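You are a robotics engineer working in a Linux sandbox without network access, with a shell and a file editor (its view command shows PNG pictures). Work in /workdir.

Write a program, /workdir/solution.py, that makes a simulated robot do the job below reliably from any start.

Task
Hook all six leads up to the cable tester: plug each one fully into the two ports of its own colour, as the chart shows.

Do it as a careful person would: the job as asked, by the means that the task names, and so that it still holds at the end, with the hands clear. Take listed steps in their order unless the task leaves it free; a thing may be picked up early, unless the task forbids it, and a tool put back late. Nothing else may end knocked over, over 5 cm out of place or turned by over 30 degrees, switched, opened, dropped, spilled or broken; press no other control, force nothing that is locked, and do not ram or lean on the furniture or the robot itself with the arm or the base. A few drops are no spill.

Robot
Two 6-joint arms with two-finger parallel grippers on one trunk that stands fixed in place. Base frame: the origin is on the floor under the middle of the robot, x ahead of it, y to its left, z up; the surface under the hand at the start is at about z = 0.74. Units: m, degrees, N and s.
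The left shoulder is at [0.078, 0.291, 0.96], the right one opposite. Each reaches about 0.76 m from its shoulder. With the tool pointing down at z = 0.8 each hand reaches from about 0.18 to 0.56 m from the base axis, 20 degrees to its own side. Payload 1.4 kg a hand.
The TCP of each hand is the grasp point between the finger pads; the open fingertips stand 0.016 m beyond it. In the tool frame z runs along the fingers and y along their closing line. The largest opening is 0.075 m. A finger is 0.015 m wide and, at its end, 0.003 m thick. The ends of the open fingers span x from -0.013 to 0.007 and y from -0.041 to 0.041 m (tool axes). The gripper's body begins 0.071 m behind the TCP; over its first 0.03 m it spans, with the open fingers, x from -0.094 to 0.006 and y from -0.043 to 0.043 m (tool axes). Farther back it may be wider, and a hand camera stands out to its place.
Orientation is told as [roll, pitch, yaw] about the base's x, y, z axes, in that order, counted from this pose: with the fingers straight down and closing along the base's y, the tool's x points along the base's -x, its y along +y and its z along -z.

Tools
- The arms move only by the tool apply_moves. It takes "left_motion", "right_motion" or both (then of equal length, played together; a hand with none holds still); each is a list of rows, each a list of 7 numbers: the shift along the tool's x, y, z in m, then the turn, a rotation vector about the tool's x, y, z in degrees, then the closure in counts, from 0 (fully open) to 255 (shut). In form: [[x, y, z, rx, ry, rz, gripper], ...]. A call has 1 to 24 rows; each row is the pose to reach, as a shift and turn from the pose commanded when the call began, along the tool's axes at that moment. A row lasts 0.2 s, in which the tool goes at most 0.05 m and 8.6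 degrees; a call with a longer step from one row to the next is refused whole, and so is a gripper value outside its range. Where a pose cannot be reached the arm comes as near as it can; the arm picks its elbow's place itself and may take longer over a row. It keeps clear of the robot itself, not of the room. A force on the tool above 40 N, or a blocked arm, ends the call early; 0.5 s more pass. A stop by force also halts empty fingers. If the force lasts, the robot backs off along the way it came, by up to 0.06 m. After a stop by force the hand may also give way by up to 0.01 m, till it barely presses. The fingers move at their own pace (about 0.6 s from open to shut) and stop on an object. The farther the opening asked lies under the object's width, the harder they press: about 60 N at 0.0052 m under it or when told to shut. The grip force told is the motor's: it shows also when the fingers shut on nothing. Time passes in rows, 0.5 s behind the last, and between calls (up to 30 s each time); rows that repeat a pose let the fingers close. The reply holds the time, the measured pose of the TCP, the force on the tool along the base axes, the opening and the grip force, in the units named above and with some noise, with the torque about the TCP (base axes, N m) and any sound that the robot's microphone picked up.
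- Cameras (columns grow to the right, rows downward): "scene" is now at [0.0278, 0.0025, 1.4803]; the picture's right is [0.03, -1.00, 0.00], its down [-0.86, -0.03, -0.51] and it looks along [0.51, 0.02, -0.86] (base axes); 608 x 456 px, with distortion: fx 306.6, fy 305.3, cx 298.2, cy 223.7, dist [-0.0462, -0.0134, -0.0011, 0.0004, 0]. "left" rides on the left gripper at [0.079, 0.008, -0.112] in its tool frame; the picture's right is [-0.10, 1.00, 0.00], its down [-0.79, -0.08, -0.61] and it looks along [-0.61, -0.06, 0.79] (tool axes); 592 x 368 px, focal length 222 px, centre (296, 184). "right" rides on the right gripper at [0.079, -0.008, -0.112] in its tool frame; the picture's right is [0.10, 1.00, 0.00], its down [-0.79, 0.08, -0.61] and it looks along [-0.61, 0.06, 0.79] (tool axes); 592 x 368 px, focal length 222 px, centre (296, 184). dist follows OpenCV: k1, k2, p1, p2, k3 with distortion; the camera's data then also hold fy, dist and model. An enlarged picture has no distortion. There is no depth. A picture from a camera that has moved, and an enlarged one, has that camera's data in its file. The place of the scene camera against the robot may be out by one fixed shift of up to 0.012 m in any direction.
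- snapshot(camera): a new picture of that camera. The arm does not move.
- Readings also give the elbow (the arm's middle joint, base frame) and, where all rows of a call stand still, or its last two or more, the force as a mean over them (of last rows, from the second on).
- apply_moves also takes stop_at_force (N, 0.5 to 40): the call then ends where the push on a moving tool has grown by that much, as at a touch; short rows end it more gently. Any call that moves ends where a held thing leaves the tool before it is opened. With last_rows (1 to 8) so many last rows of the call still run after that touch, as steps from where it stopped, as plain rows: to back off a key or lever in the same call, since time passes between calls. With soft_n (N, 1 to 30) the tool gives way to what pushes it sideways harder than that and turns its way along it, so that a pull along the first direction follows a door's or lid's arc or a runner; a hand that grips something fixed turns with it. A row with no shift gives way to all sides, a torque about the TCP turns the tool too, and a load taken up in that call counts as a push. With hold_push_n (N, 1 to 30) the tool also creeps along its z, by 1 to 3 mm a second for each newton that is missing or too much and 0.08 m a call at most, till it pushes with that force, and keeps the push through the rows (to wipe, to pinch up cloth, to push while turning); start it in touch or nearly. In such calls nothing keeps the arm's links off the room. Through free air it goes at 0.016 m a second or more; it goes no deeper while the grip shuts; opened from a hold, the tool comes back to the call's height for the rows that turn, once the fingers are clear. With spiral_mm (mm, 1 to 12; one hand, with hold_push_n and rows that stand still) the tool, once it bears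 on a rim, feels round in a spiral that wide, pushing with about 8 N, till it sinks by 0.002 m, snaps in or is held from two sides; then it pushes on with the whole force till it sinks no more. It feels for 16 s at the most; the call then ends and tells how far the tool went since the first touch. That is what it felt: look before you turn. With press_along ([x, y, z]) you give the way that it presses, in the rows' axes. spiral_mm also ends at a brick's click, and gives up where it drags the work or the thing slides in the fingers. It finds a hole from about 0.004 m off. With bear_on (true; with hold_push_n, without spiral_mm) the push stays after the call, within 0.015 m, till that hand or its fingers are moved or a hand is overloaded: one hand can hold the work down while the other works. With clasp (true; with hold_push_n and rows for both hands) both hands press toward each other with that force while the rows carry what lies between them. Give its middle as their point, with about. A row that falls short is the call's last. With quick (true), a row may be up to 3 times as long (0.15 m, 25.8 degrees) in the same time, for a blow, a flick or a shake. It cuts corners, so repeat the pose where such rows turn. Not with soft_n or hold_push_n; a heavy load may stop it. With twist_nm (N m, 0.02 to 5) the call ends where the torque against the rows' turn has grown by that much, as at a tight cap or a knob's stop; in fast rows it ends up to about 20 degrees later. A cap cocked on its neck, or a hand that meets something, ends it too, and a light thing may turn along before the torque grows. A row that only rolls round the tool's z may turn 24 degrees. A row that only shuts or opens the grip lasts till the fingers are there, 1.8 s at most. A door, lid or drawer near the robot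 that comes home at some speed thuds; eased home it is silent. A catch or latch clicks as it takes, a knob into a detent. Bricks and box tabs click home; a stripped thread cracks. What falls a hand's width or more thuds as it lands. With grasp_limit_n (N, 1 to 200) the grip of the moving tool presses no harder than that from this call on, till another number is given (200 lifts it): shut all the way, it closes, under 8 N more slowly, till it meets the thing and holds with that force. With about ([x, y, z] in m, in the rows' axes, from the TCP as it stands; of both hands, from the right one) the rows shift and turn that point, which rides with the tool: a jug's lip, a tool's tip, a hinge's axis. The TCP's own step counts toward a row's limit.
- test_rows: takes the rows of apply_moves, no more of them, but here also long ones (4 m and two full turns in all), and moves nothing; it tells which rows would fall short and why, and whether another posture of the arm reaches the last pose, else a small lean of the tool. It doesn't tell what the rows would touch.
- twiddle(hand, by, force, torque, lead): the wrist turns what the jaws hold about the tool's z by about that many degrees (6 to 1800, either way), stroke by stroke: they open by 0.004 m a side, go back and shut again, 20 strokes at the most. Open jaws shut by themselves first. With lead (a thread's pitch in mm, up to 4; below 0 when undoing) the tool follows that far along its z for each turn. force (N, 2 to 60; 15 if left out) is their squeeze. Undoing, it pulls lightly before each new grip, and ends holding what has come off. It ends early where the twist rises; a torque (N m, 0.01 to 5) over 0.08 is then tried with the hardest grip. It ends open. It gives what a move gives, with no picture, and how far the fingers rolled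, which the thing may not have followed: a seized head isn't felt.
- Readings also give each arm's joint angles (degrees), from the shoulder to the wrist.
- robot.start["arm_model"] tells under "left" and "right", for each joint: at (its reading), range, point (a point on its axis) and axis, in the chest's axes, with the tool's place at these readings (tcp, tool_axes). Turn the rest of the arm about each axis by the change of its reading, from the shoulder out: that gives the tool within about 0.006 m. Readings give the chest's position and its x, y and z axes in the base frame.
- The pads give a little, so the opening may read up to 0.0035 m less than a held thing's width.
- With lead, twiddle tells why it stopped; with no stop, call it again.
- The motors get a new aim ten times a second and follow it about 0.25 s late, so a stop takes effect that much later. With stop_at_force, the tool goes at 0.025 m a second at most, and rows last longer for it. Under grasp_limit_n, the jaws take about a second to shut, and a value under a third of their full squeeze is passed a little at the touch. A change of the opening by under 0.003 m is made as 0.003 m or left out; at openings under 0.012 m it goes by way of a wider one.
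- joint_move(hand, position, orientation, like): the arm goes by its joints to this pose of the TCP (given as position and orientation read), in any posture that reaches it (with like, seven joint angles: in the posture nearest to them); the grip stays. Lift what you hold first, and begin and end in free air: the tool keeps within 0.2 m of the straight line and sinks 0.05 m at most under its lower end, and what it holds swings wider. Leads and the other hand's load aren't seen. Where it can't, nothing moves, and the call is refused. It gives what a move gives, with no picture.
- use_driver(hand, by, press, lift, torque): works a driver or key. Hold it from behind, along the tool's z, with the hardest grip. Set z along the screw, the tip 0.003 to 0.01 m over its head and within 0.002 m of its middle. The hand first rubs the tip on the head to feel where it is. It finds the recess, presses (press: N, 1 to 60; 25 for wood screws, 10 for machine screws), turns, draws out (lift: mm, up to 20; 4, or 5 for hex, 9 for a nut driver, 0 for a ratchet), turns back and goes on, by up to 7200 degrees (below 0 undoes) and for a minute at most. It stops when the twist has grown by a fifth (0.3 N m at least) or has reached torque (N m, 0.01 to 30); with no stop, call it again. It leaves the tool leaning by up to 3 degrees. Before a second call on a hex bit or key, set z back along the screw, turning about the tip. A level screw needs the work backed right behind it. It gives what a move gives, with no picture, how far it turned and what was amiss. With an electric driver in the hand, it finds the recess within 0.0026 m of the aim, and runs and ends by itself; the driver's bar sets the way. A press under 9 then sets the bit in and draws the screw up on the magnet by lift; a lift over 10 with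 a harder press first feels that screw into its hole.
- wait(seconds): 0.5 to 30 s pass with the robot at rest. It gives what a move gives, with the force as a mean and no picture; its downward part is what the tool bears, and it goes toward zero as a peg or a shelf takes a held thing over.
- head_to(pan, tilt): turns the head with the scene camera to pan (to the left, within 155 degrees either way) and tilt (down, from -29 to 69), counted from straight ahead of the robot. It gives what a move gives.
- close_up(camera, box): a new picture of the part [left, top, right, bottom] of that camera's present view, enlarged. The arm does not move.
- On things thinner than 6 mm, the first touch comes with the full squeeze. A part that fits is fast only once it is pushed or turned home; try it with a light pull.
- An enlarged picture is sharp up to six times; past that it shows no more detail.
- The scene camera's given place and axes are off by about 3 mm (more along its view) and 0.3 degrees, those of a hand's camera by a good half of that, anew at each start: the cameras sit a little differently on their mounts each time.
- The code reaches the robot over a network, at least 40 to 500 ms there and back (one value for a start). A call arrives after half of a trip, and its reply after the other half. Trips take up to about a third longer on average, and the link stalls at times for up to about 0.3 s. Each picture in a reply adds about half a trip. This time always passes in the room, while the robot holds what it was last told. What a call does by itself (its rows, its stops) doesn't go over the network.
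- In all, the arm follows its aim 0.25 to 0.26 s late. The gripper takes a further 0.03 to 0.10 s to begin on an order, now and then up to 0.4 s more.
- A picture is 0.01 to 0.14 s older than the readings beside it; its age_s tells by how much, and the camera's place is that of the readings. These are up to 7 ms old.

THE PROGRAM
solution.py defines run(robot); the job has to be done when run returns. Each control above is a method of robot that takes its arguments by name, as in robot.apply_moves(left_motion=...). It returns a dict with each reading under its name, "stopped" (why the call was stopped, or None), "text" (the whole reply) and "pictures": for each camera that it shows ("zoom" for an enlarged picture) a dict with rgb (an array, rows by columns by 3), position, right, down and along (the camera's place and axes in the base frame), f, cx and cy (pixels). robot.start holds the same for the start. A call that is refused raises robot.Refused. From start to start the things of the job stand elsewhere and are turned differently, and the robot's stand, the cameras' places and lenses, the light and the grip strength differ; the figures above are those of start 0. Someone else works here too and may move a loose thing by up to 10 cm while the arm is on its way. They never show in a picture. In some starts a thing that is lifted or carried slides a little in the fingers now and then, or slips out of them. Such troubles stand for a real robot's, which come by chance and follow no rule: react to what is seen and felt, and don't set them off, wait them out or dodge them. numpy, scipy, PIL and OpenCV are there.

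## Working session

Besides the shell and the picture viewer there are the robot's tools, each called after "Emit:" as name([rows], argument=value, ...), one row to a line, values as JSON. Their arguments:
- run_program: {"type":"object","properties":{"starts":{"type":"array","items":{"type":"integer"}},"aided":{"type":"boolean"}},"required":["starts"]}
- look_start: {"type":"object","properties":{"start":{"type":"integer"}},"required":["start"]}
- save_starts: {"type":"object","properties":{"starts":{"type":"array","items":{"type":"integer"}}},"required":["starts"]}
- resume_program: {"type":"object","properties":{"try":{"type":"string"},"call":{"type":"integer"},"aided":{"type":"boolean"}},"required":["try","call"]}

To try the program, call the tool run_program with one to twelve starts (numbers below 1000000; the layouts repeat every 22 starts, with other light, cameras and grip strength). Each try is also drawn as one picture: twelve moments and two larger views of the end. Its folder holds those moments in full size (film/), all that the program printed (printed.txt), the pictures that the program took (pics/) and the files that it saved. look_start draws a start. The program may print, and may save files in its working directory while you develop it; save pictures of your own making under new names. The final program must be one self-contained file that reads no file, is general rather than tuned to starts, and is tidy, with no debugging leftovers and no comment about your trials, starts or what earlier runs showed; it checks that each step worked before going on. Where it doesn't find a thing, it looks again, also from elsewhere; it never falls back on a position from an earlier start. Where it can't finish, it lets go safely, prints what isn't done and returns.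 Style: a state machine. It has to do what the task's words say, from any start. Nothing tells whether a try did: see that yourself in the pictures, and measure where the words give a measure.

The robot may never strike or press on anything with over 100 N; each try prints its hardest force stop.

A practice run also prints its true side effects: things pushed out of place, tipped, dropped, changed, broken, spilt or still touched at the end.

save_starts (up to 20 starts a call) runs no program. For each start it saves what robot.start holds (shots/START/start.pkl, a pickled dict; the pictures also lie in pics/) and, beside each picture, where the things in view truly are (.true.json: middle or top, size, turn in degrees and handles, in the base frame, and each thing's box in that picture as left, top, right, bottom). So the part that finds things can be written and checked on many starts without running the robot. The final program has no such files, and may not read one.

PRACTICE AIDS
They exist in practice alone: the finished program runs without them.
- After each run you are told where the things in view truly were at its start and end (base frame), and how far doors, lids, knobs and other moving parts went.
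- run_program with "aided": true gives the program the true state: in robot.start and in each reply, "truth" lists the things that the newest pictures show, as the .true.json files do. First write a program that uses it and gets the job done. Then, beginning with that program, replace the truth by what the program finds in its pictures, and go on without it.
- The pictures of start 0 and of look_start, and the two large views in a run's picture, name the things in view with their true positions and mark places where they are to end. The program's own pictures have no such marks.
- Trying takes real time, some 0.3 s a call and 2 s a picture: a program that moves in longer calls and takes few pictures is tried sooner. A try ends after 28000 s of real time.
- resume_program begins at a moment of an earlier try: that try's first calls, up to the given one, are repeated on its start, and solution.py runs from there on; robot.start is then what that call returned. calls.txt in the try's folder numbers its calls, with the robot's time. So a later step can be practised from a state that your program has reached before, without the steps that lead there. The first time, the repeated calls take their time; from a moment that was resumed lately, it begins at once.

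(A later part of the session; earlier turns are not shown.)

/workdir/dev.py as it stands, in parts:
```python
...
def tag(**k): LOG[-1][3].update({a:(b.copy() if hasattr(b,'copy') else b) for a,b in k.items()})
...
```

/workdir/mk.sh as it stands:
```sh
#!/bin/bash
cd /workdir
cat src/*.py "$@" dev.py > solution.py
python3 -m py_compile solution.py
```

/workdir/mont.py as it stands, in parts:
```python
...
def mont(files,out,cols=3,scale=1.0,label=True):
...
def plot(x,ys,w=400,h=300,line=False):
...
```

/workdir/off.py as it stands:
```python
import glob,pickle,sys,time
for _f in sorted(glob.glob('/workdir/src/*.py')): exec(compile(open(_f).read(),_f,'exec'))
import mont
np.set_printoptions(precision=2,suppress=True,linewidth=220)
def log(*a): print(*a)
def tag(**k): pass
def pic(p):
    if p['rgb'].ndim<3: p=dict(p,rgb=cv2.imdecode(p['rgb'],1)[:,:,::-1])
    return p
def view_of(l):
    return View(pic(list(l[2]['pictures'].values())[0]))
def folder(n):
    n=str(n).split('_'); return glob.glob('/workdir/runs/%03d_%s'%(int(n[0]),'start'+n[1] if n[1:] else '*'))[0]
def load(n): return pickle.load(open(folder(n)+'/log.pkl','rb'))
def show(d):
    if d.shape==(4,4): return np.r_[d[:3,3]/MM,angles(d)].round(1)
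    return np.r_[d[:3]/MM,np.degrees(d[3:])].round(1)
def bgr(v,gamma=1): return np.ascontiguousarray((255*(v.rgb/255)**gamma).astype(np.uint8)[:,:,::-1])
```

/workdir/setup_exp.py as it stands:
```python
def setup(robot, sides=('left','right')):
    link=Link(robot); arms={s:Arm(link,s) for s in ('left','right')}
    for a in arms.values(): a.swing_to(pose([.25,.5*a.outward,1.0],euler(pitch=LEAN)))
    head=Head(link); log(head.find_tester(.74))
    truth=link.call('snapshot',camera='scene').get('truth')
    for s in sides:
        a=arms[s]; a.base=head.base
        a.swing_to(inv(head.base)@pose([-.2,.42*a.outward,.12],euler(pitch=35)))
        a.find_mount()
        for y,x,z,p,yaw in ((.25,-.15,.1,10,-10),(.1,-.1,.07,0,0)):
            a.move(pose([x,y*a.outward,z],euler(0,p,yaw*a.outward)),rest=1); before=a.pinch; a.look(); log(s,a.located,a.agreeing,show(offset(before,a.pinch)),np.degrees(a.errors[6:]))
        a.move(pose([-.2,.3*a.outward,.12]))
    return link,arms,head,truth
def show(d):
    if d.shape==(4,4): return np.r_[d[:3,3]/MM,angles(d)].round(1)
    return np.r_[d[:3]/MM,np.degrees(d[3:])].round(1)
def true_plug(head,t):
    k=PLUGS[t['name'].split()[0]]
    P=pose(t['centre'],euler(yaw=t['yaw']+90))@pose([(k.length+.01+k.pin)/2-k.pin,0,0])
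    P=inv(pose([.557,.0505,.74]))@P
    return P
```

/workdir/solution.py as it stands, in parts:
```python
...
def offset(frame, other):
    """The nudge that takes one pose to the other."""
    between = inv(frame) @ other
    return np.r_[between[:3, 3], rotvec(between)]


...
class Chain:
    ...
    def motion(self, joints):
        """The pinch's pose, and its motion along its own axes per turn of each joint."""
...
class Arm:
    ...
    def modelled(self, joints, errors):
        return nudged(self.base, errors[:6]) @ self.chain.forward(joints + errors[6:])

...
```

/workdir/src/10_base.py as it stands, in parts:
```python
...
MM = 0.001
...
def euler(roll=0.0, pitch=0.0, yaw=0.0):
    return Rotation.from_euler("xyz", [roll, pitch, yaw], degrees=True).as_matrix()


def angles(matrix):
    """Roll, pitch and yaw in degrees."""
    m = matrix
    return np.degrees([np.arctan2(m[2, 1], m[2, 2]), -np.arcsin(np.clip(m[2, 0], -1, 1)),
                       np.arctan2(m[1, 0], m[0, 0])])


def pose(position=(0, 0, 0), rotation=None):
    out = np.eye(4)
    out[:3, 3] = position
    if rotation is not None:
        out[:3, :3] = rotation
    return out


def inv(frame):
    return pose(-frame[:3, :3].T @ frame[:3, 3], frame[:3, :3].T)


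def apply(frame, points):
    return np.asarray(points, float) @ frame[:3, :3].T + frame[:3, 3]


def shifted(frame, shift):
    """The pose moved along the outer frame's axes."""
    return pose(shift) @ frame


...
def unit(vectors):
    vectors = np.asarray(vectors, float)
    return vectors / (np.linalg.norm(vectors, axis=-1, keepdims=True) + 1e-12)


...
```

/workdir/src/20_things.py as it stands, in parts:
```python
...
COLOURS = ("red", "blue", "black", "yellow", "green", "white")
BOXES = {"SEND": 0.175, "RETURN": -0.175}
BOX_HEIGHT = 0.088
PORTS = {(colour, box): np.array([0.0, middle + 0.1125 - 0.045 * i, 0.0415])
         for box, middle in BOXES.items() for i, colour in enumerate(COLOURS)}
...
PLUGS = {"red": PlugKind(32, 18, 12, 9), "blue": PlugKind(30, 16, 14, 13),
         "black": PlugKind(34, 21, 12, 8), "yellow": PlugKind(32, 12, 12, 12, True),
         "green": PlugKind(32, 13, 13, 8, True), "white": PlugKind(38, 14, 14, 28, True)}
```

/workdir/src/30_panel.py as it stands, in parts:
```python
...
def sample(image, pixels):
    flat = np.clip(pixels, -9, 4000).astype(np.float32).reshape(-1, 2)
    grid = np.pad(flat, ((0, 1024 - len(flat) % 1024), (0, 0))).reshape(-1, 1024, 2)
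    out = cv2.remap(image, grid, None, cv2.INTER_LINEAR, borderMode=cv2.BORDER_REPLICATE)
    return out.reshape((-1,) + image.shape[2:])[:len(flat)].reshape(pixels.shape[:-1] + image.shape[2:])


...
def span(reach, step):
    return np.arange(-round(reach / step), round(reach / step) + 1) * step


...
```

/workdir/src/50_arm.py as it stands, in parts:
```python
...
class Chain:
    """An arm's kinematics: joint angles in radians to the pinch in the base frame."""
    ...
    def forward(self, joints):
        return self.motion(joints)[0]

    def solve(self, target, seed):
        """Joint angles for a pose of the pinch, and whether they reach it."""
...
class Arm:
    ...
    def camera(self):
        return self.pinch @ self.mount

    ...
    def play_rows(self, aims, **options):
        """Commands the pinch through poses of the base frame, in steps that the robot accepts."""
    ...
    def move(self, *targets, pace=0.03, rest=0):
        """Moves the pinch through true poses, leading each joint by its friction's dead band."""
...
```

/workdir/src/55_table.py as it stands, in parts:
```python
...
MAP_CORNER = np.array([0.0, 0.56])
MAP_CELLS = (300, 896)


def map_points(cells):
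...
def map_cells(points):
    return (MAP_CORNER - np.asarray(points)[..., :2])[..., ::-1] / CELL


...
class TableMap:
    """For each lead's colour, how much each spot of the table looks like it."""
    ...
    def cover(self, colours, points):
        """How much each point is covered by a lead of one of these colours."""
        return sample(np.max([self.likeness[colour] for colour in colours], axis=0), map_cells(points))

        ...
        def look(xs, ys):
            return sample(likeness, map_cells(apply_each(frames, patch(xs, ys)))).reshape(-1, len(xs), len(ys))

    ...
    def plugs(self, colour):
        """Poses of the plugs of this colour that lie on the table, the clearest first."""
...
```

View /workdir/v/a.png

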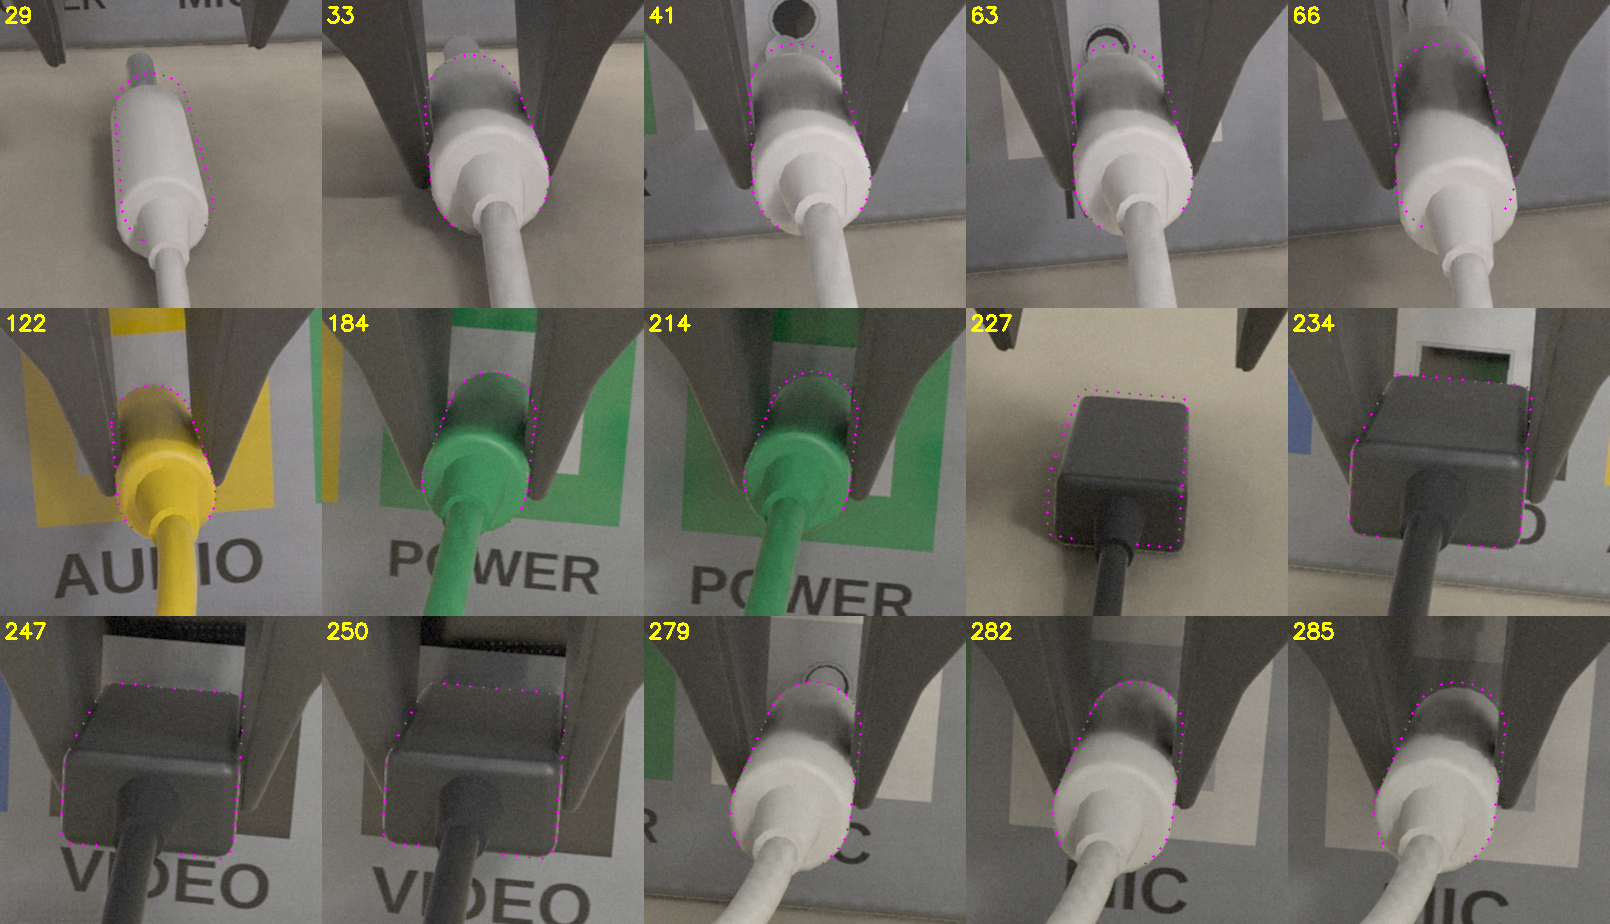

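```bash
cd /workdir && cat > t5.py <<'E'
from off import *
st=load('9_0')[0][2]; ch=Chain(st,'left'); print(np.degrees(ch.limits).T, ch.points)
def ok(T):
    j=ch.solve(pose([.45,.2,.85]),ch.home)[0]
    j,r=ch.solve(T,j); return r and np.all(j>ch.limits[:,0]+np.radians(3)) and np.all(j<ch.limits[:,1]-np.radians(3)),j
def rng(x,z,R):
    ys=[y for y in np.arange(-.4,.7,.02) if ok(pose([x,y,z],R))[0]]
    return '%5.2f..%4.2f'%(min(ys),max(ys))+('*' if len(ys)<(max(ys)-min(ys))/.02 else ' ') if ys else '    --      '
print('insert')
for x in (.54,.485):
    print(x,[rng(x,.777,euler(roll=r)) for r in (0,-15,-30,-45)],'high',rng(x-.03,.85,euler()),rng(x-.1,.95,euler()),'lean+8',rng(x,.777,euler(pitch=-8)))
for p in (0,40):
  print('pick pitch',p,'yaw',(-120,-90,-60,-40,-20,0,20,40,60,90,120))
  for x in (.53,.47,.41,.35,.29):
    print(x,' '.join(rng(x,.742,euler(0,p,yaw)) for yaw in (-120,-90,-60,-40,-20,0,20,40,60,90,120)))
for y in (0,-.05,-.1,-.12): print(y,np.degrees(ok(pose([.54,y,.777]))[1]))
E
python3 t5.py
```

```text
[[-148.  -88.   16.  -88.    2. -118.]
 [ 173.  118.  175.   88.  178.  118.]] [[0.06 0.3  0.92]
 [0.08 0.29 0.96]
 [0.12 0.27 1.22]
 [0.34 0.15 1.24]
 [0.38 0.13 1.17]
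 [0.34 0.15 1.13]]
insert
0.54 ['-0.10..0.68 ', '-0.16..0.64 ', '-0.20..0.58 ', '-0.26..0.54 '] high -0.10..0.68  -0.10..0.68  lean+8 -0.12..0.68 
0.485 ['-0.14..0.68 ', '-0.20..0.68 ', '-0.26..0.62 ', '-0.30..0.58 '] high -0.14..0.68  -0.14..0.68  lean+8 -0.16..0.68 
pick pitch 0 yaw (-120, -90, -60, -40, -20, 0, 20, 40, 60, 90, 120)
0.53     --       -0.08..0.38  -0.14..0.52  -0.16..0.60  -0.14..0.66  -0.10..0.68  -0.06..0.68   0.00..0.68   0.08..0.68   0.22..0.68      --      
0.47 -0.06..0.14  -0.16..0.36  -0.20..0.58  -0.20..0.64  -0.18..0.68  -0.16..0.68  -0.10..0.68  -0.04..0.68   0.02..0.68   0.24..0.68   0.46..0.66 
0.41 -0.14..0.16  -0.22..0.34  -0.26..0.58  -0.24..0.68  -0.22..0.68  -0.18..0.68  -0.14..0.68  -0.08..0.68   0.02..0.68   0.26..0.68   0.44..0.68 
0.35 -0.20..0.16  -0.26..0.32  -0.28..0.52  -0.28..0.68  -0.24..0.68  -0.20..0.68  -0.16..0.68  -0.10..0.68   0.08..0.68   0.28..0.68   0.44..0.68 
0.29 -0.26..0.18  -0.30..0.30  -0.30..0.44  -0.30..0.68  -0.26..0.68* -0.22..0.68* -0.18..0.68* -0.10..0.68   0.16..0.68   0.30..0.68   0.42..0.68 
pick pitch 40 yaw (-120, -90, -60, -40, -20, 0, 20, 40, 60, 90, 120)
0.53  0.06..0.30   0.10..0.56   0.16..0.54   0.18..0.48   0.20..0.44   0.20..0.40   0.16..0.40   0.12..0.42   0.06..0.44   0.04..0.50   0.30..0.54 
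0.47 -0.02..0.30   0.02..0.54   0.04..0.64   0.06..0.62   0.06..0.58   0.04..0.56   0.02..0.54  -0.02..0.54  -0.04..0.56   0.06..0.58   0.30..0.62 
0.41 -0.08..0.30  -0.04..0.50  -0.02..0.68  -0.02..0.68  -0.02..0.66  -0.04..0.64  -0.06..0.62  -0.08..0.62  -0.12..0.62   0.10..0.64   0.30..0.68 
0.35 -0.12..0.32  -0.08..0.48  -0.08..0.68  -0.08..0.68  -0.08..0.68  -0.10..0.68  -0.12..0.68  -0.14..0.68  -0.16..0.68   0.12..0.68   0.28..0.68 
0.29 -0.14..0.32  -0.12..0.44  -0.12..0.68  -0.12..0.68  -0.12..0.68  -0.14..0.68  -0.16..0.68  -0.18..0.68  -0.10..0.68   0.16..0.68   0.28..0.68 
0 [ 36.73  53.3   75.54  17.24 112.61  29.77]
-0.05 [ 41.04  61.53  59.25  26.89 114.97  33.72]
-0.1 [ 44.85  76.76  28.68  43.82 116.96  37.33]
-0.12 [ 46.21  87.06  16.    54.1  117.5   38.25]
```

```bash
cd /workdir && cat > replay.py <<'E'
# replays a logged run through its own solution.py, so that hooks can watch it
import pickle,sys,types,cv2,numpy as np,glob,os
def replay(run,hook=None):
    from off import folder,pic
    d=folder(run); L=pickle.load(open(d+'/log.pkl','rb'))
    def full(r): return dict(r,pictures={c:pic(p) for c,p in r['pictures'].items()})
    class R:
        start=full(L[0][2]); i=0
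        class Refused(Exception): pass
        def __getattr__(s,n):
            def f(**k):
                s.i+=1
                if L[s.i][0]!=n: raise SystemExit('diverged at %d'%s.i)
                return full(L[s.i][2])
            return f
    g={}; exec(compile(open(d+'/solution.py').read(),'sol','exec'),g); r=R()
    g['log']=lambda *a:None; g['tag']=lambda **k:None
    if hook: hook(g,r)
    try: g['_main'](r)
    except BaseException as e: print('end',repr(e))
    return g
E
cat > t6.py <<'E'
from off import *
from replay import replay
D={'left':[],'right':[]}; A={}
def hook(g,r):
    old=g['Arm'].learn
    def learn(s,seen,info):
        A[s.side]=s; D[s.side].append((r.i,s.joints.copy(),s.chain.solve(s.aim,s.joints)[0]-s.joints,seen,info)); old(s,seen,info)
    g['Arm'].learn=learn
replay(11,hook); L=load(11)
ims=[]
for side in D:
    a=A[side]; d=[x for x in D[side] if L[min(x[0]+1,len(L)-1)][3].get('what')!='push']
    R=np.array([offset(a.modelled(q,a.errors),seen) for i,q,lag,seen,_ in d]); lag=np.degrees([x[2] for x in d])
    Q=np.degrees([np.linalg.solve(a.chain.motion(x[1])[1],r) for x,r in zip(d,R)])
    print(side,len(d),R[:,:3].std(0)*1000,np.degrees(R[:,3:].std(0)))
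    ims+=[mont.plot(lag[:,j],Q[:,j],260,220) for j in range(6)]
mont.mont(ims,'v/a.png',6,1)
E
python3 t6.py
```

```text
end SystemExit('diverged at 41')
left 6 [0.38 0.68 0.35] [0.04 0.21 0.06]
right 2 [0.59 0.69 0.1 ] [0.16 0.1  0.1 ]
```

View /workdir/v/a.png

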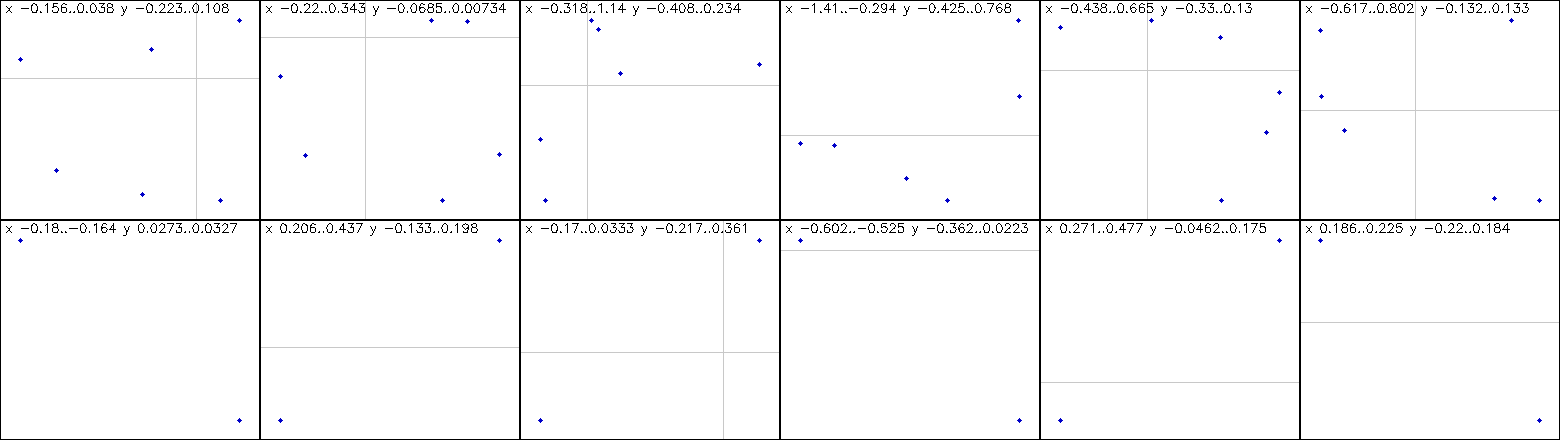

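```bash
cd /workdir && cp exp.py exp_insert.py && cat > exp.py <<'E'
def experiment(robot):
    side='left' if robot.start['left_position'][1]+robot.start['right_position'][1]>-.05 else 'right'
    link,arms,head,truth=setup(robot,(side,))
    a=arms[side]; a.opening=.016
    T=pose([-.045,.15*a.outward,.045])
    a.move(shifted(T,[-.03,0,.05]),T,rest=1); a.look()
    er,do=a.errors.copy(),a.doubt.copy()
    c=a.chain.solve(a.aim,a.joints)[0]
    for j,step in enumerate(np.radians([.09,.12,.12,.3,.25])):
        for s in [1]*7+[-1]*13+[1]*6:
            c[j]+=s*step; a.play_rows([a.chain.forward(c)]); q1=a.joints.copy(); a.look(); seen=a.pinch
            tag(j=j,c=c,q1=q1,q2=a.joints,res=offset(a.modelled(a.joints,er),seen),J=a.chain.motion(a.joints)[1]); a.errors,a.doubt=er.copy(),do.copy()
E
./mk.sh setup_exp.py exp.py
```

```text
(no output)
```

Emit:
run_program(starts=[3,6], aided=true)

```text
start 3: the program ran to its end; ended at 270 s after 275 calls; force stops 0; side effects: none; picture: runs/012_start3/film.png
truly, at the start (base frame, m): white lead middle [0.356, 0.058, 0.742]; white plug middle [0.514, 0.061, 0.747], turned -98.0 degrees; white plug middle [0.507, 0.009, 0.747], turned -98.0 degrees; yellow lead middle [0.354, 0.206, 0.744]; yellow plug middle [0.471, 0.293, 0.746], turned -68.0 degrees; yellow plug middle [0.498, 0.248, 0.746], turned -66.0 degrees; green lead middle [0.287, -0.192, 0.744]; green plug middle [0.428, -0.14, 0.746], turned -76.0 degrees; green plug middle [0.428, -0.192, 0.746], turned -85.0 degrees; blue lead middle [0.344, 0.206, 0.744]; blue plug middle [0.488, 0.179, 0.747], turned -107.0 degrees; blue plug middle [0.47, 0.13, 0.747], turned -108.0 degrees; red lead middle [0.369, -0.069, 0.742];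 red plug middle [0.513, -0.044, 0.746], turned -90.0 degrees; red plug middle [0.513, -0.096, 0.746], turned -90.0 degrees; black lead middle [0.319, -0.236, 0.742]
truly, at the end (base frame, m): white lead middle [0.356, 0.058, 0.742]; white plug middle [0.514, 0.061, 0.747], turned -98.0 degrees; white plug middle [0.507, 0.009, 0.747], turned -98.0 degrees; yellow lead middle [0.354, 0.206, 0.744]; yellow plug middle [0.471, 0.293, 0.746], turned -68.0 degrees; yellow plug middle [0.498, 0.248, 0.746], turned -66.0 degrees; green lead middle [0.287, -0.192, 0.744]; green plug middle [0.428, -0.14, 0.746], turned -76.0 degrees; green plug middle [0.428, -0.192, 0.746], turned -85.0 degrees; blue lead middle [0.344, 0.206, 0.744]; blue plug middle [0.488, 0.179, 0.747], turned -107.0 degrees; blue plug middle [0.47, 0.13, 0.747], turned -108.0 degrees; red lead middle [0.369, -0.069, 0.742]; red plug middle [0.513, -0.044, 0.746], turned -90.0 degrees; red plug middle [0.513, -0.096, 0.746], turned -90.0 degrees; black lead middle [0.319, -0.236, 0.742]
real 159 cpu 5

start 6: the program ran to its end; ended at 142 s after 275 calls; force stops 0; side effects: none; picture: runs/012_start6/film.png
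truly, at the start (base frame, m): white lead middle [0.325, 0.012, 0.744]; white plug middle [0.473, 0.076, 0.747], turned -74.0 degrees; white plug middle [0.479, 0.028, 0.747], turned -79.0 degrees; yellow lead middle [0.285, 0.336, 0.742]; yellow plug middle [0.438, 0.33, 0.746], turned -99.0 degrees; yellow plug middle [0.417, 0.288, 0.746], turned -101.0 degrees; green lead middle [0.355, -0.144, 0.742]; green plug middle [0.497, -0.173, 0.746], turned -112.0 degrees; green plug middle [0.478, -0.221, 0.746], turned -112.0 degrees; blue lead middle [0.347, 0.253, 0.743]; blue plug middle [0.488, 0.244, 0.747], turned -99.0 degrees; blue plug middle [0.487, 0.192, 0.747], turned -109.0 degrees; red lead middle [0.307, -0.023, 0.744]; red plug middle [0.45, -0.031, 0.746], turned -97.0 degrees; red plug middle [0.446, -0.076, 0.746], turned -104.0 degrees; black lead middle [0.318, -0.366, 0.742]
truly, at the end (base frame, m): white lead middle [0.325, 0.012, 0.744]; white plug middle [0.473, 0.076, 0.747], turned -74.0 degrees; white plug middle [0.479, 0.028, 0.747], turned -79.0 degrees; yellow lead middle [0.285, 0.336, 0.742]; yellow plug middle [0.438, 0.33, 0.746], turned -99.0 degrees; yellow plug middle [0.417, 0.288, 0.746], turned -101.0 degrees; green lead middle [0.355, -0.144, 0.742]; green plug middle [0.497, -0.173, 0.746], turned -112.0 degrees; green plug middle [0.478, -0.221, 0.746], turned -112.0 degrees; blue lead middle [0.347, 0.253, 0.743]; blue plug middle [0.488, 0.244, 0.747], turned -99.0 degrees; blue plug middle [0.487, 0.192, 0.747], turned -109.0 degrees; red lead middle [0.307, -0.023, 0.744]; red plug middle [0.45, -0.031, 0.746], turned -97.0 degrees; red plug middle [0.446, -0.076, 0.746], turned -104.0 degrees; black lead middle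 [0.318, -0.366, 0.742]
real 105 cpu 5
```

```bash
cd /workdir && cat > t6.py <<'E'
from off import *
ims=[]
for s in (3,6):
    T=[l[3] for l in load(f'12_{s}') if 'j' in l[3]]
    for j in range(5):
        t=[x for x in T if x['j']==j]; J=t[0]['J'][:3,j]; n=np.linalg.norm(J); c0=t[0]['c'][j]
        c=np.array([x['c'][j]-c0 for x in t])*n*1000; q1=np.array([x['q1'][j]-c0 for x in t])*n*1000; q2=np.array([x['q2'][j]-c0 for x in t])*n*1000
        r=np.array([x['res'][:3]@J/n for x in t])*1000
        ims.append(mont.plot(c,[q1,q2,q2+r],320,300,True))
mont.mont(ims,'v/a.png',5,1)
E
python3 t6.py
```

```text
(no output)
```

View /workdir/v/a.png

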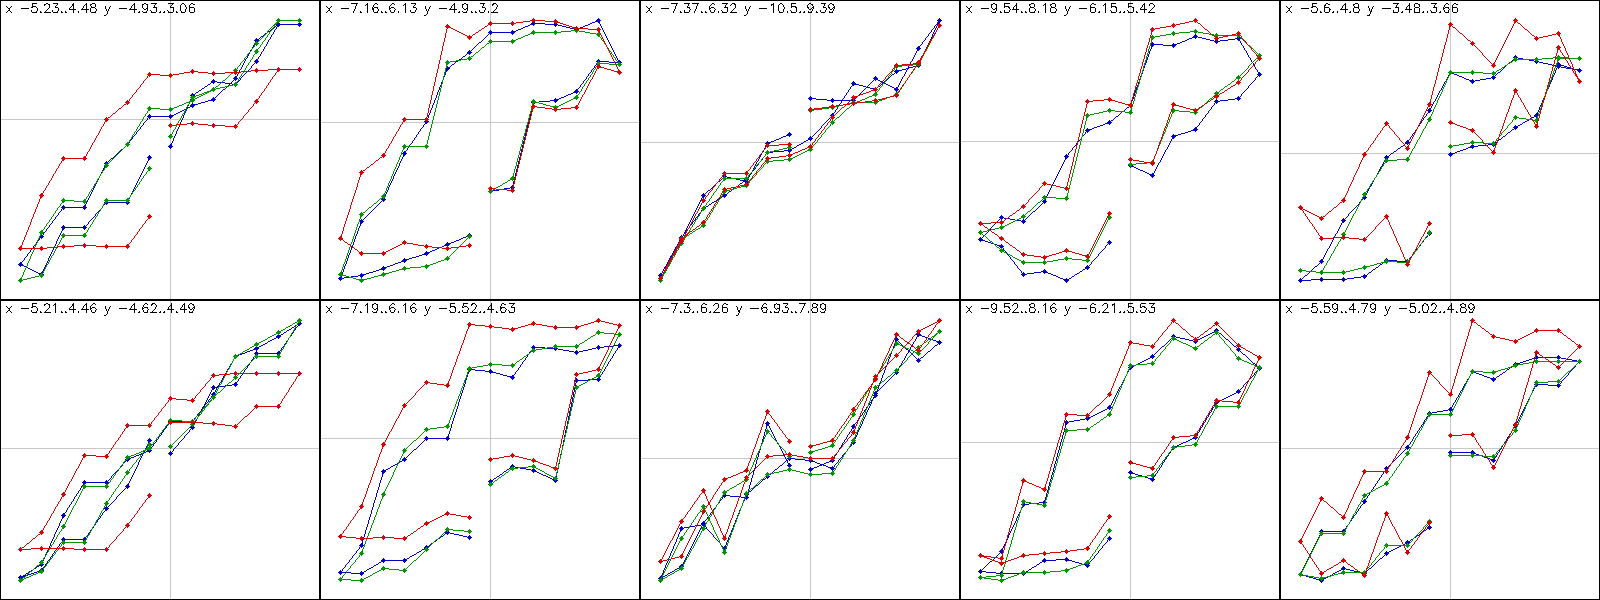

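```bash
cd /workdir && sed -i 's/0.045 \* i, 0.0415\]/0.045 * i, 0.042]/' src/20_things.py && python3 - <<'E'
s=open('src/55_table.py').read()
s=s.rstrip('\n')+'''

    def trace(self, colour, start, heading):
        """Follows a cable from a point, also beneath other cables. Gives points STRIDE apart."""
        own = cv2.GaussianBlur(self.likeness[colour], (0, 0), 1.0)
        others = np.max([self.likeness[other] for other in COLOURS if other != colour], axis=0)
        worth = np.maximum(np.minimum(4 * own - 1, 0.6 + 0.4 * own), 1.1 * cv2.dilate(others, np.ones((3, 3))) - 1)
        turns = np.radians(span(24, 4))
        paths, ways, scores = np.array([[start[:2]]]), np.radians([heading]), np.zeros(1)
        best, best_score = paths[0], -np.inf
        for _ in range(int(CABLE_LENGTH / STRIDE)):
            ways = (ways[:, None] + turns).ravel()
            points = np.repeat(paths[:, -1], len(turns), axis=0) + STRIDE * np.c_[np.cos(ways), np.sin(ways)]
            scores = (scores[:, None] - 4 * turns ** 2).ravel() + sample(worth, map_cells(points))
            order = np.argsort(-scores)
            distinct = np.unique(np.c_[points / (1.5 * MM), ways / 0.14][order].round(), axis=0, return_index=True)[1]
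            keep = order[np.sort(distinct)[:50]]
            paths = np.concatenate([paths[keep // len(turns)], points[keep, None]], axis=1)
            ways, scores = ways[keep], scores[keep]
            if scores[0] > best_score:
                best, best_score = paths[0], scores[0]
            elif scores[0] < best_score - 5:
                break
        return best

    def lying_on(self, colour, cable):
        """The leads that cross over a traced cable, each with how far along it first does."""
        places = np.arange(0, len(cable) - 1, 0.25)
        ways = np.diff(cable, axis=0)[places.astype(int)]
        points = cable[places.astype(int)] + ways * (places % 1)[:, None]
        across = points[:, None] + span(2.5 * MM, 1.25 * MM)[:, None] * unit(ways[:, None, ::-1] * [1, -1])
        hidden = self.cover([colour], across).max(1) < 0.3
        over = {other: hidden & (self.cover([other], points) > 0.7) for other in COLOURS if other != colour}
        return {other: places[np.argmax(hits)] * STRIDE for other, hits in over.items() if hits.sum() > 1}


'''
s=s.replace("MAP_CELLS = (300, 896)\n","MAP_CELLS = (300, 896)\nSTRIDE = 5 * MM\n")
open('src/55_table.py','w').write(s)
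s=open('src/20_things.py').read()
s=s.replace("BOX_HEIGHT = 0.088\n","BOX_WIDTH, BOX_HEIGHT = 0.286, 0.088\nCABLE_LENGTH = 0.47\n")
open('src/20_things.py','w').write(s)
E
cat > t7.py <<'E'
from off import *
ims=[]
def draw(M,extra=()):
    im=np.clip(M.rgb[:,:,::-1]*1.2,0,255).astype(np.uint8).copy(); o=[]
    for c,p,h in [(c,apply(P,[-PLUGS[c].length-.008,0,0]),angles(P)[2]+180) for c in COLOURS for _,P in M.plugs(c)]+list(extra):
        tr=M.trace(c,p,h); o.append('%s%.2f:%d%s'%(c[:3],p[1],len(tr),{k:round(float(v),2) for k,v in M.lying_on(c,tr).items()} or ''))
        cv2.polylines(im,[(map_cells(tr)*16).astype(np.int32)],False,(255,0,255),1,cv2.LINE_AA,4)
    print(*o); return im[:,90:-90],tr
for s in (0,3,7,8,9,10):
    L=load(f'9_{s}'); base=L[7][3]['base']; views=[view_of(l) for l in L[7:10]]
    t=time.time(); ims.append(draw(TableMap(views,inv(base@views[0].read)))[0]); 
print(time.time()-t)
base=shifted(load('9_0')[7][3]['base'],[0,0,.002]); L=load(11); print([k for k in L[283][2] if k[:4] not in('left','righ')],L[283][2].get('heard'))
for i in (221,292):
    views=[view_of(l) for l in L[i:i+3]]; M=TableMap(views,inv(base@views[0].read))
    p=PORTS['white','RETURN']-[.046,0,0]; q=M.camera+(p-M.camera)*(M.camera[2]-.0065)/(M.camera[2]-p[2])
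    im,tr=draw(M,[('white',q,180)]); ims.append(im)
z=.042-.034*np.sin(np.linspace(0,np.pi,len(tr)))**2
print(((M.camera[:2]+(tr-M.camera[:2])*((M.camera[2]-z)/(M.camera[2]-.0065))[:,None])[::5]*1000).round().T)
mont.mont(ims,'v/a.png',2,1)
E
python3 t7.py
```

```text
red-0.07:41 red-0.02:43{'white': 0.2} blu0.15:42 blu0.20:46 bla-0.31:40 bla-0.27:46{'green': 0.14} yel0.28:94 yel0.33:94 gre-0.20:45 gre-0.15:46 whi0.02:47{'red': 0.11} whi0.07:45
red-0.04:94 red-0.09:94 blu0.19:47{'yellow': 0.06} blu0.14:43{'yellow': 0.18} bla-0.30:37 bla-0.26:41{'green': 0.13} yel0.24:94{'blue': 0.14} yel0.28:94{'blue': 0.11} gre-0.19:32 gre-0.15:31 whi0.02:46 whi0.07:46
red-0.03:40{'white': 0.12} red-0.08:39 blu0.14:46 blu0.20:46 bla-0.34:36 bla-0.29:35{'green': 0.12} yel0.28:94 yel0.32:94 gre-0.25:94{'black': 0.23} gre-0.19:94{'black': 0.26} whi0.02:42{'red': 0.18} whi0.06:34
red-0.02:36 red-0.07:36 blu0.18:94{'white': 0.15} blu0.14:94{'white': 0.05} bla-0.42:94 bla-0.36:94 yel0.33:35 yel0.28:34 gre-0.22:42 gre-0.18:48 whi0.05:39 whi0.10:42{'blue': 0.1}
red-0.01:42 red-0.06:42 blu0.19:94{'yellow': 0.36} blu0.23:94{'yellow': 0.13} bla-0.31:43 bla-0.25:45 yel0.33:46{'blue': 0.15} yel0.38:45{'blue': 0.11} gre-0.13:38 gre-0.18:37 whi0.03:39 whi0.08:39
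red-0.09:94{'black': 0.2, 'green': 0.28} red-0.04:40 blu0.22:33 blu0.17:35 bla-0.31:94{'red': 0.25, 'green': 0.11} bla-0.26:94{'red': 0.24, 'green': 0.07} yel0.33:40 yel0.38:41 gre-0.22:43 gre-0.18:36 whi0.09:41{'blue': 0.14} whi0.04:38
0.8909411430358887
['stopped', 'text', 'time_s', 'chest position', 'chest axes', 'head pan, tilt', 'heard', 'stops so far', 'stopped in row 14 (right hand)', 'truth', 'pictures'] snap
red-0.02:94{'white': 0.19} red-0.06:94 blu0.15:94{'yellow': 0.34} blu0.26:94 bla-0.31:94{'green': 0.42} bla-0.27:94{'green': 0.07} yel0.16:94 yel0.26:94{'blue': 0.01} gre-0.15:94{'black': 0.2} gre-0.25:94 whi0.07:94 whi0.02:94{'red': 0.09} whi-0.30:2
red-0.06:94 red-0.07:94{'white': 0.15} blu0.15:94{'yellow': 0.34} blu0.26:94 bla-0.16:94 bla-0.26:94{'red': 0.1, 'green': 0.02, 'white': 0.3} yel0.16:94 yel0.26:94{'blue': 0.01} gre-0.25:94 gre-0.15:94{'red': 0.0, 'black': 0.04, 'white': 0.1} whi0.07:94 whi-0.30:94 whi-0.30:94{'red': 0.21}
[[ -46.  -68.  -84.  -95. -104. -114. -126. -139. -157. -181. -197. -205. -195. -183. -173. -164. -152. -140. -129.]
 [-288. -281. -266. -248. -229. -210. -192. -174. -160. -155. -137. -113.  -91.  -71.  -50.  -29.  -10.    9.   30.]]
```

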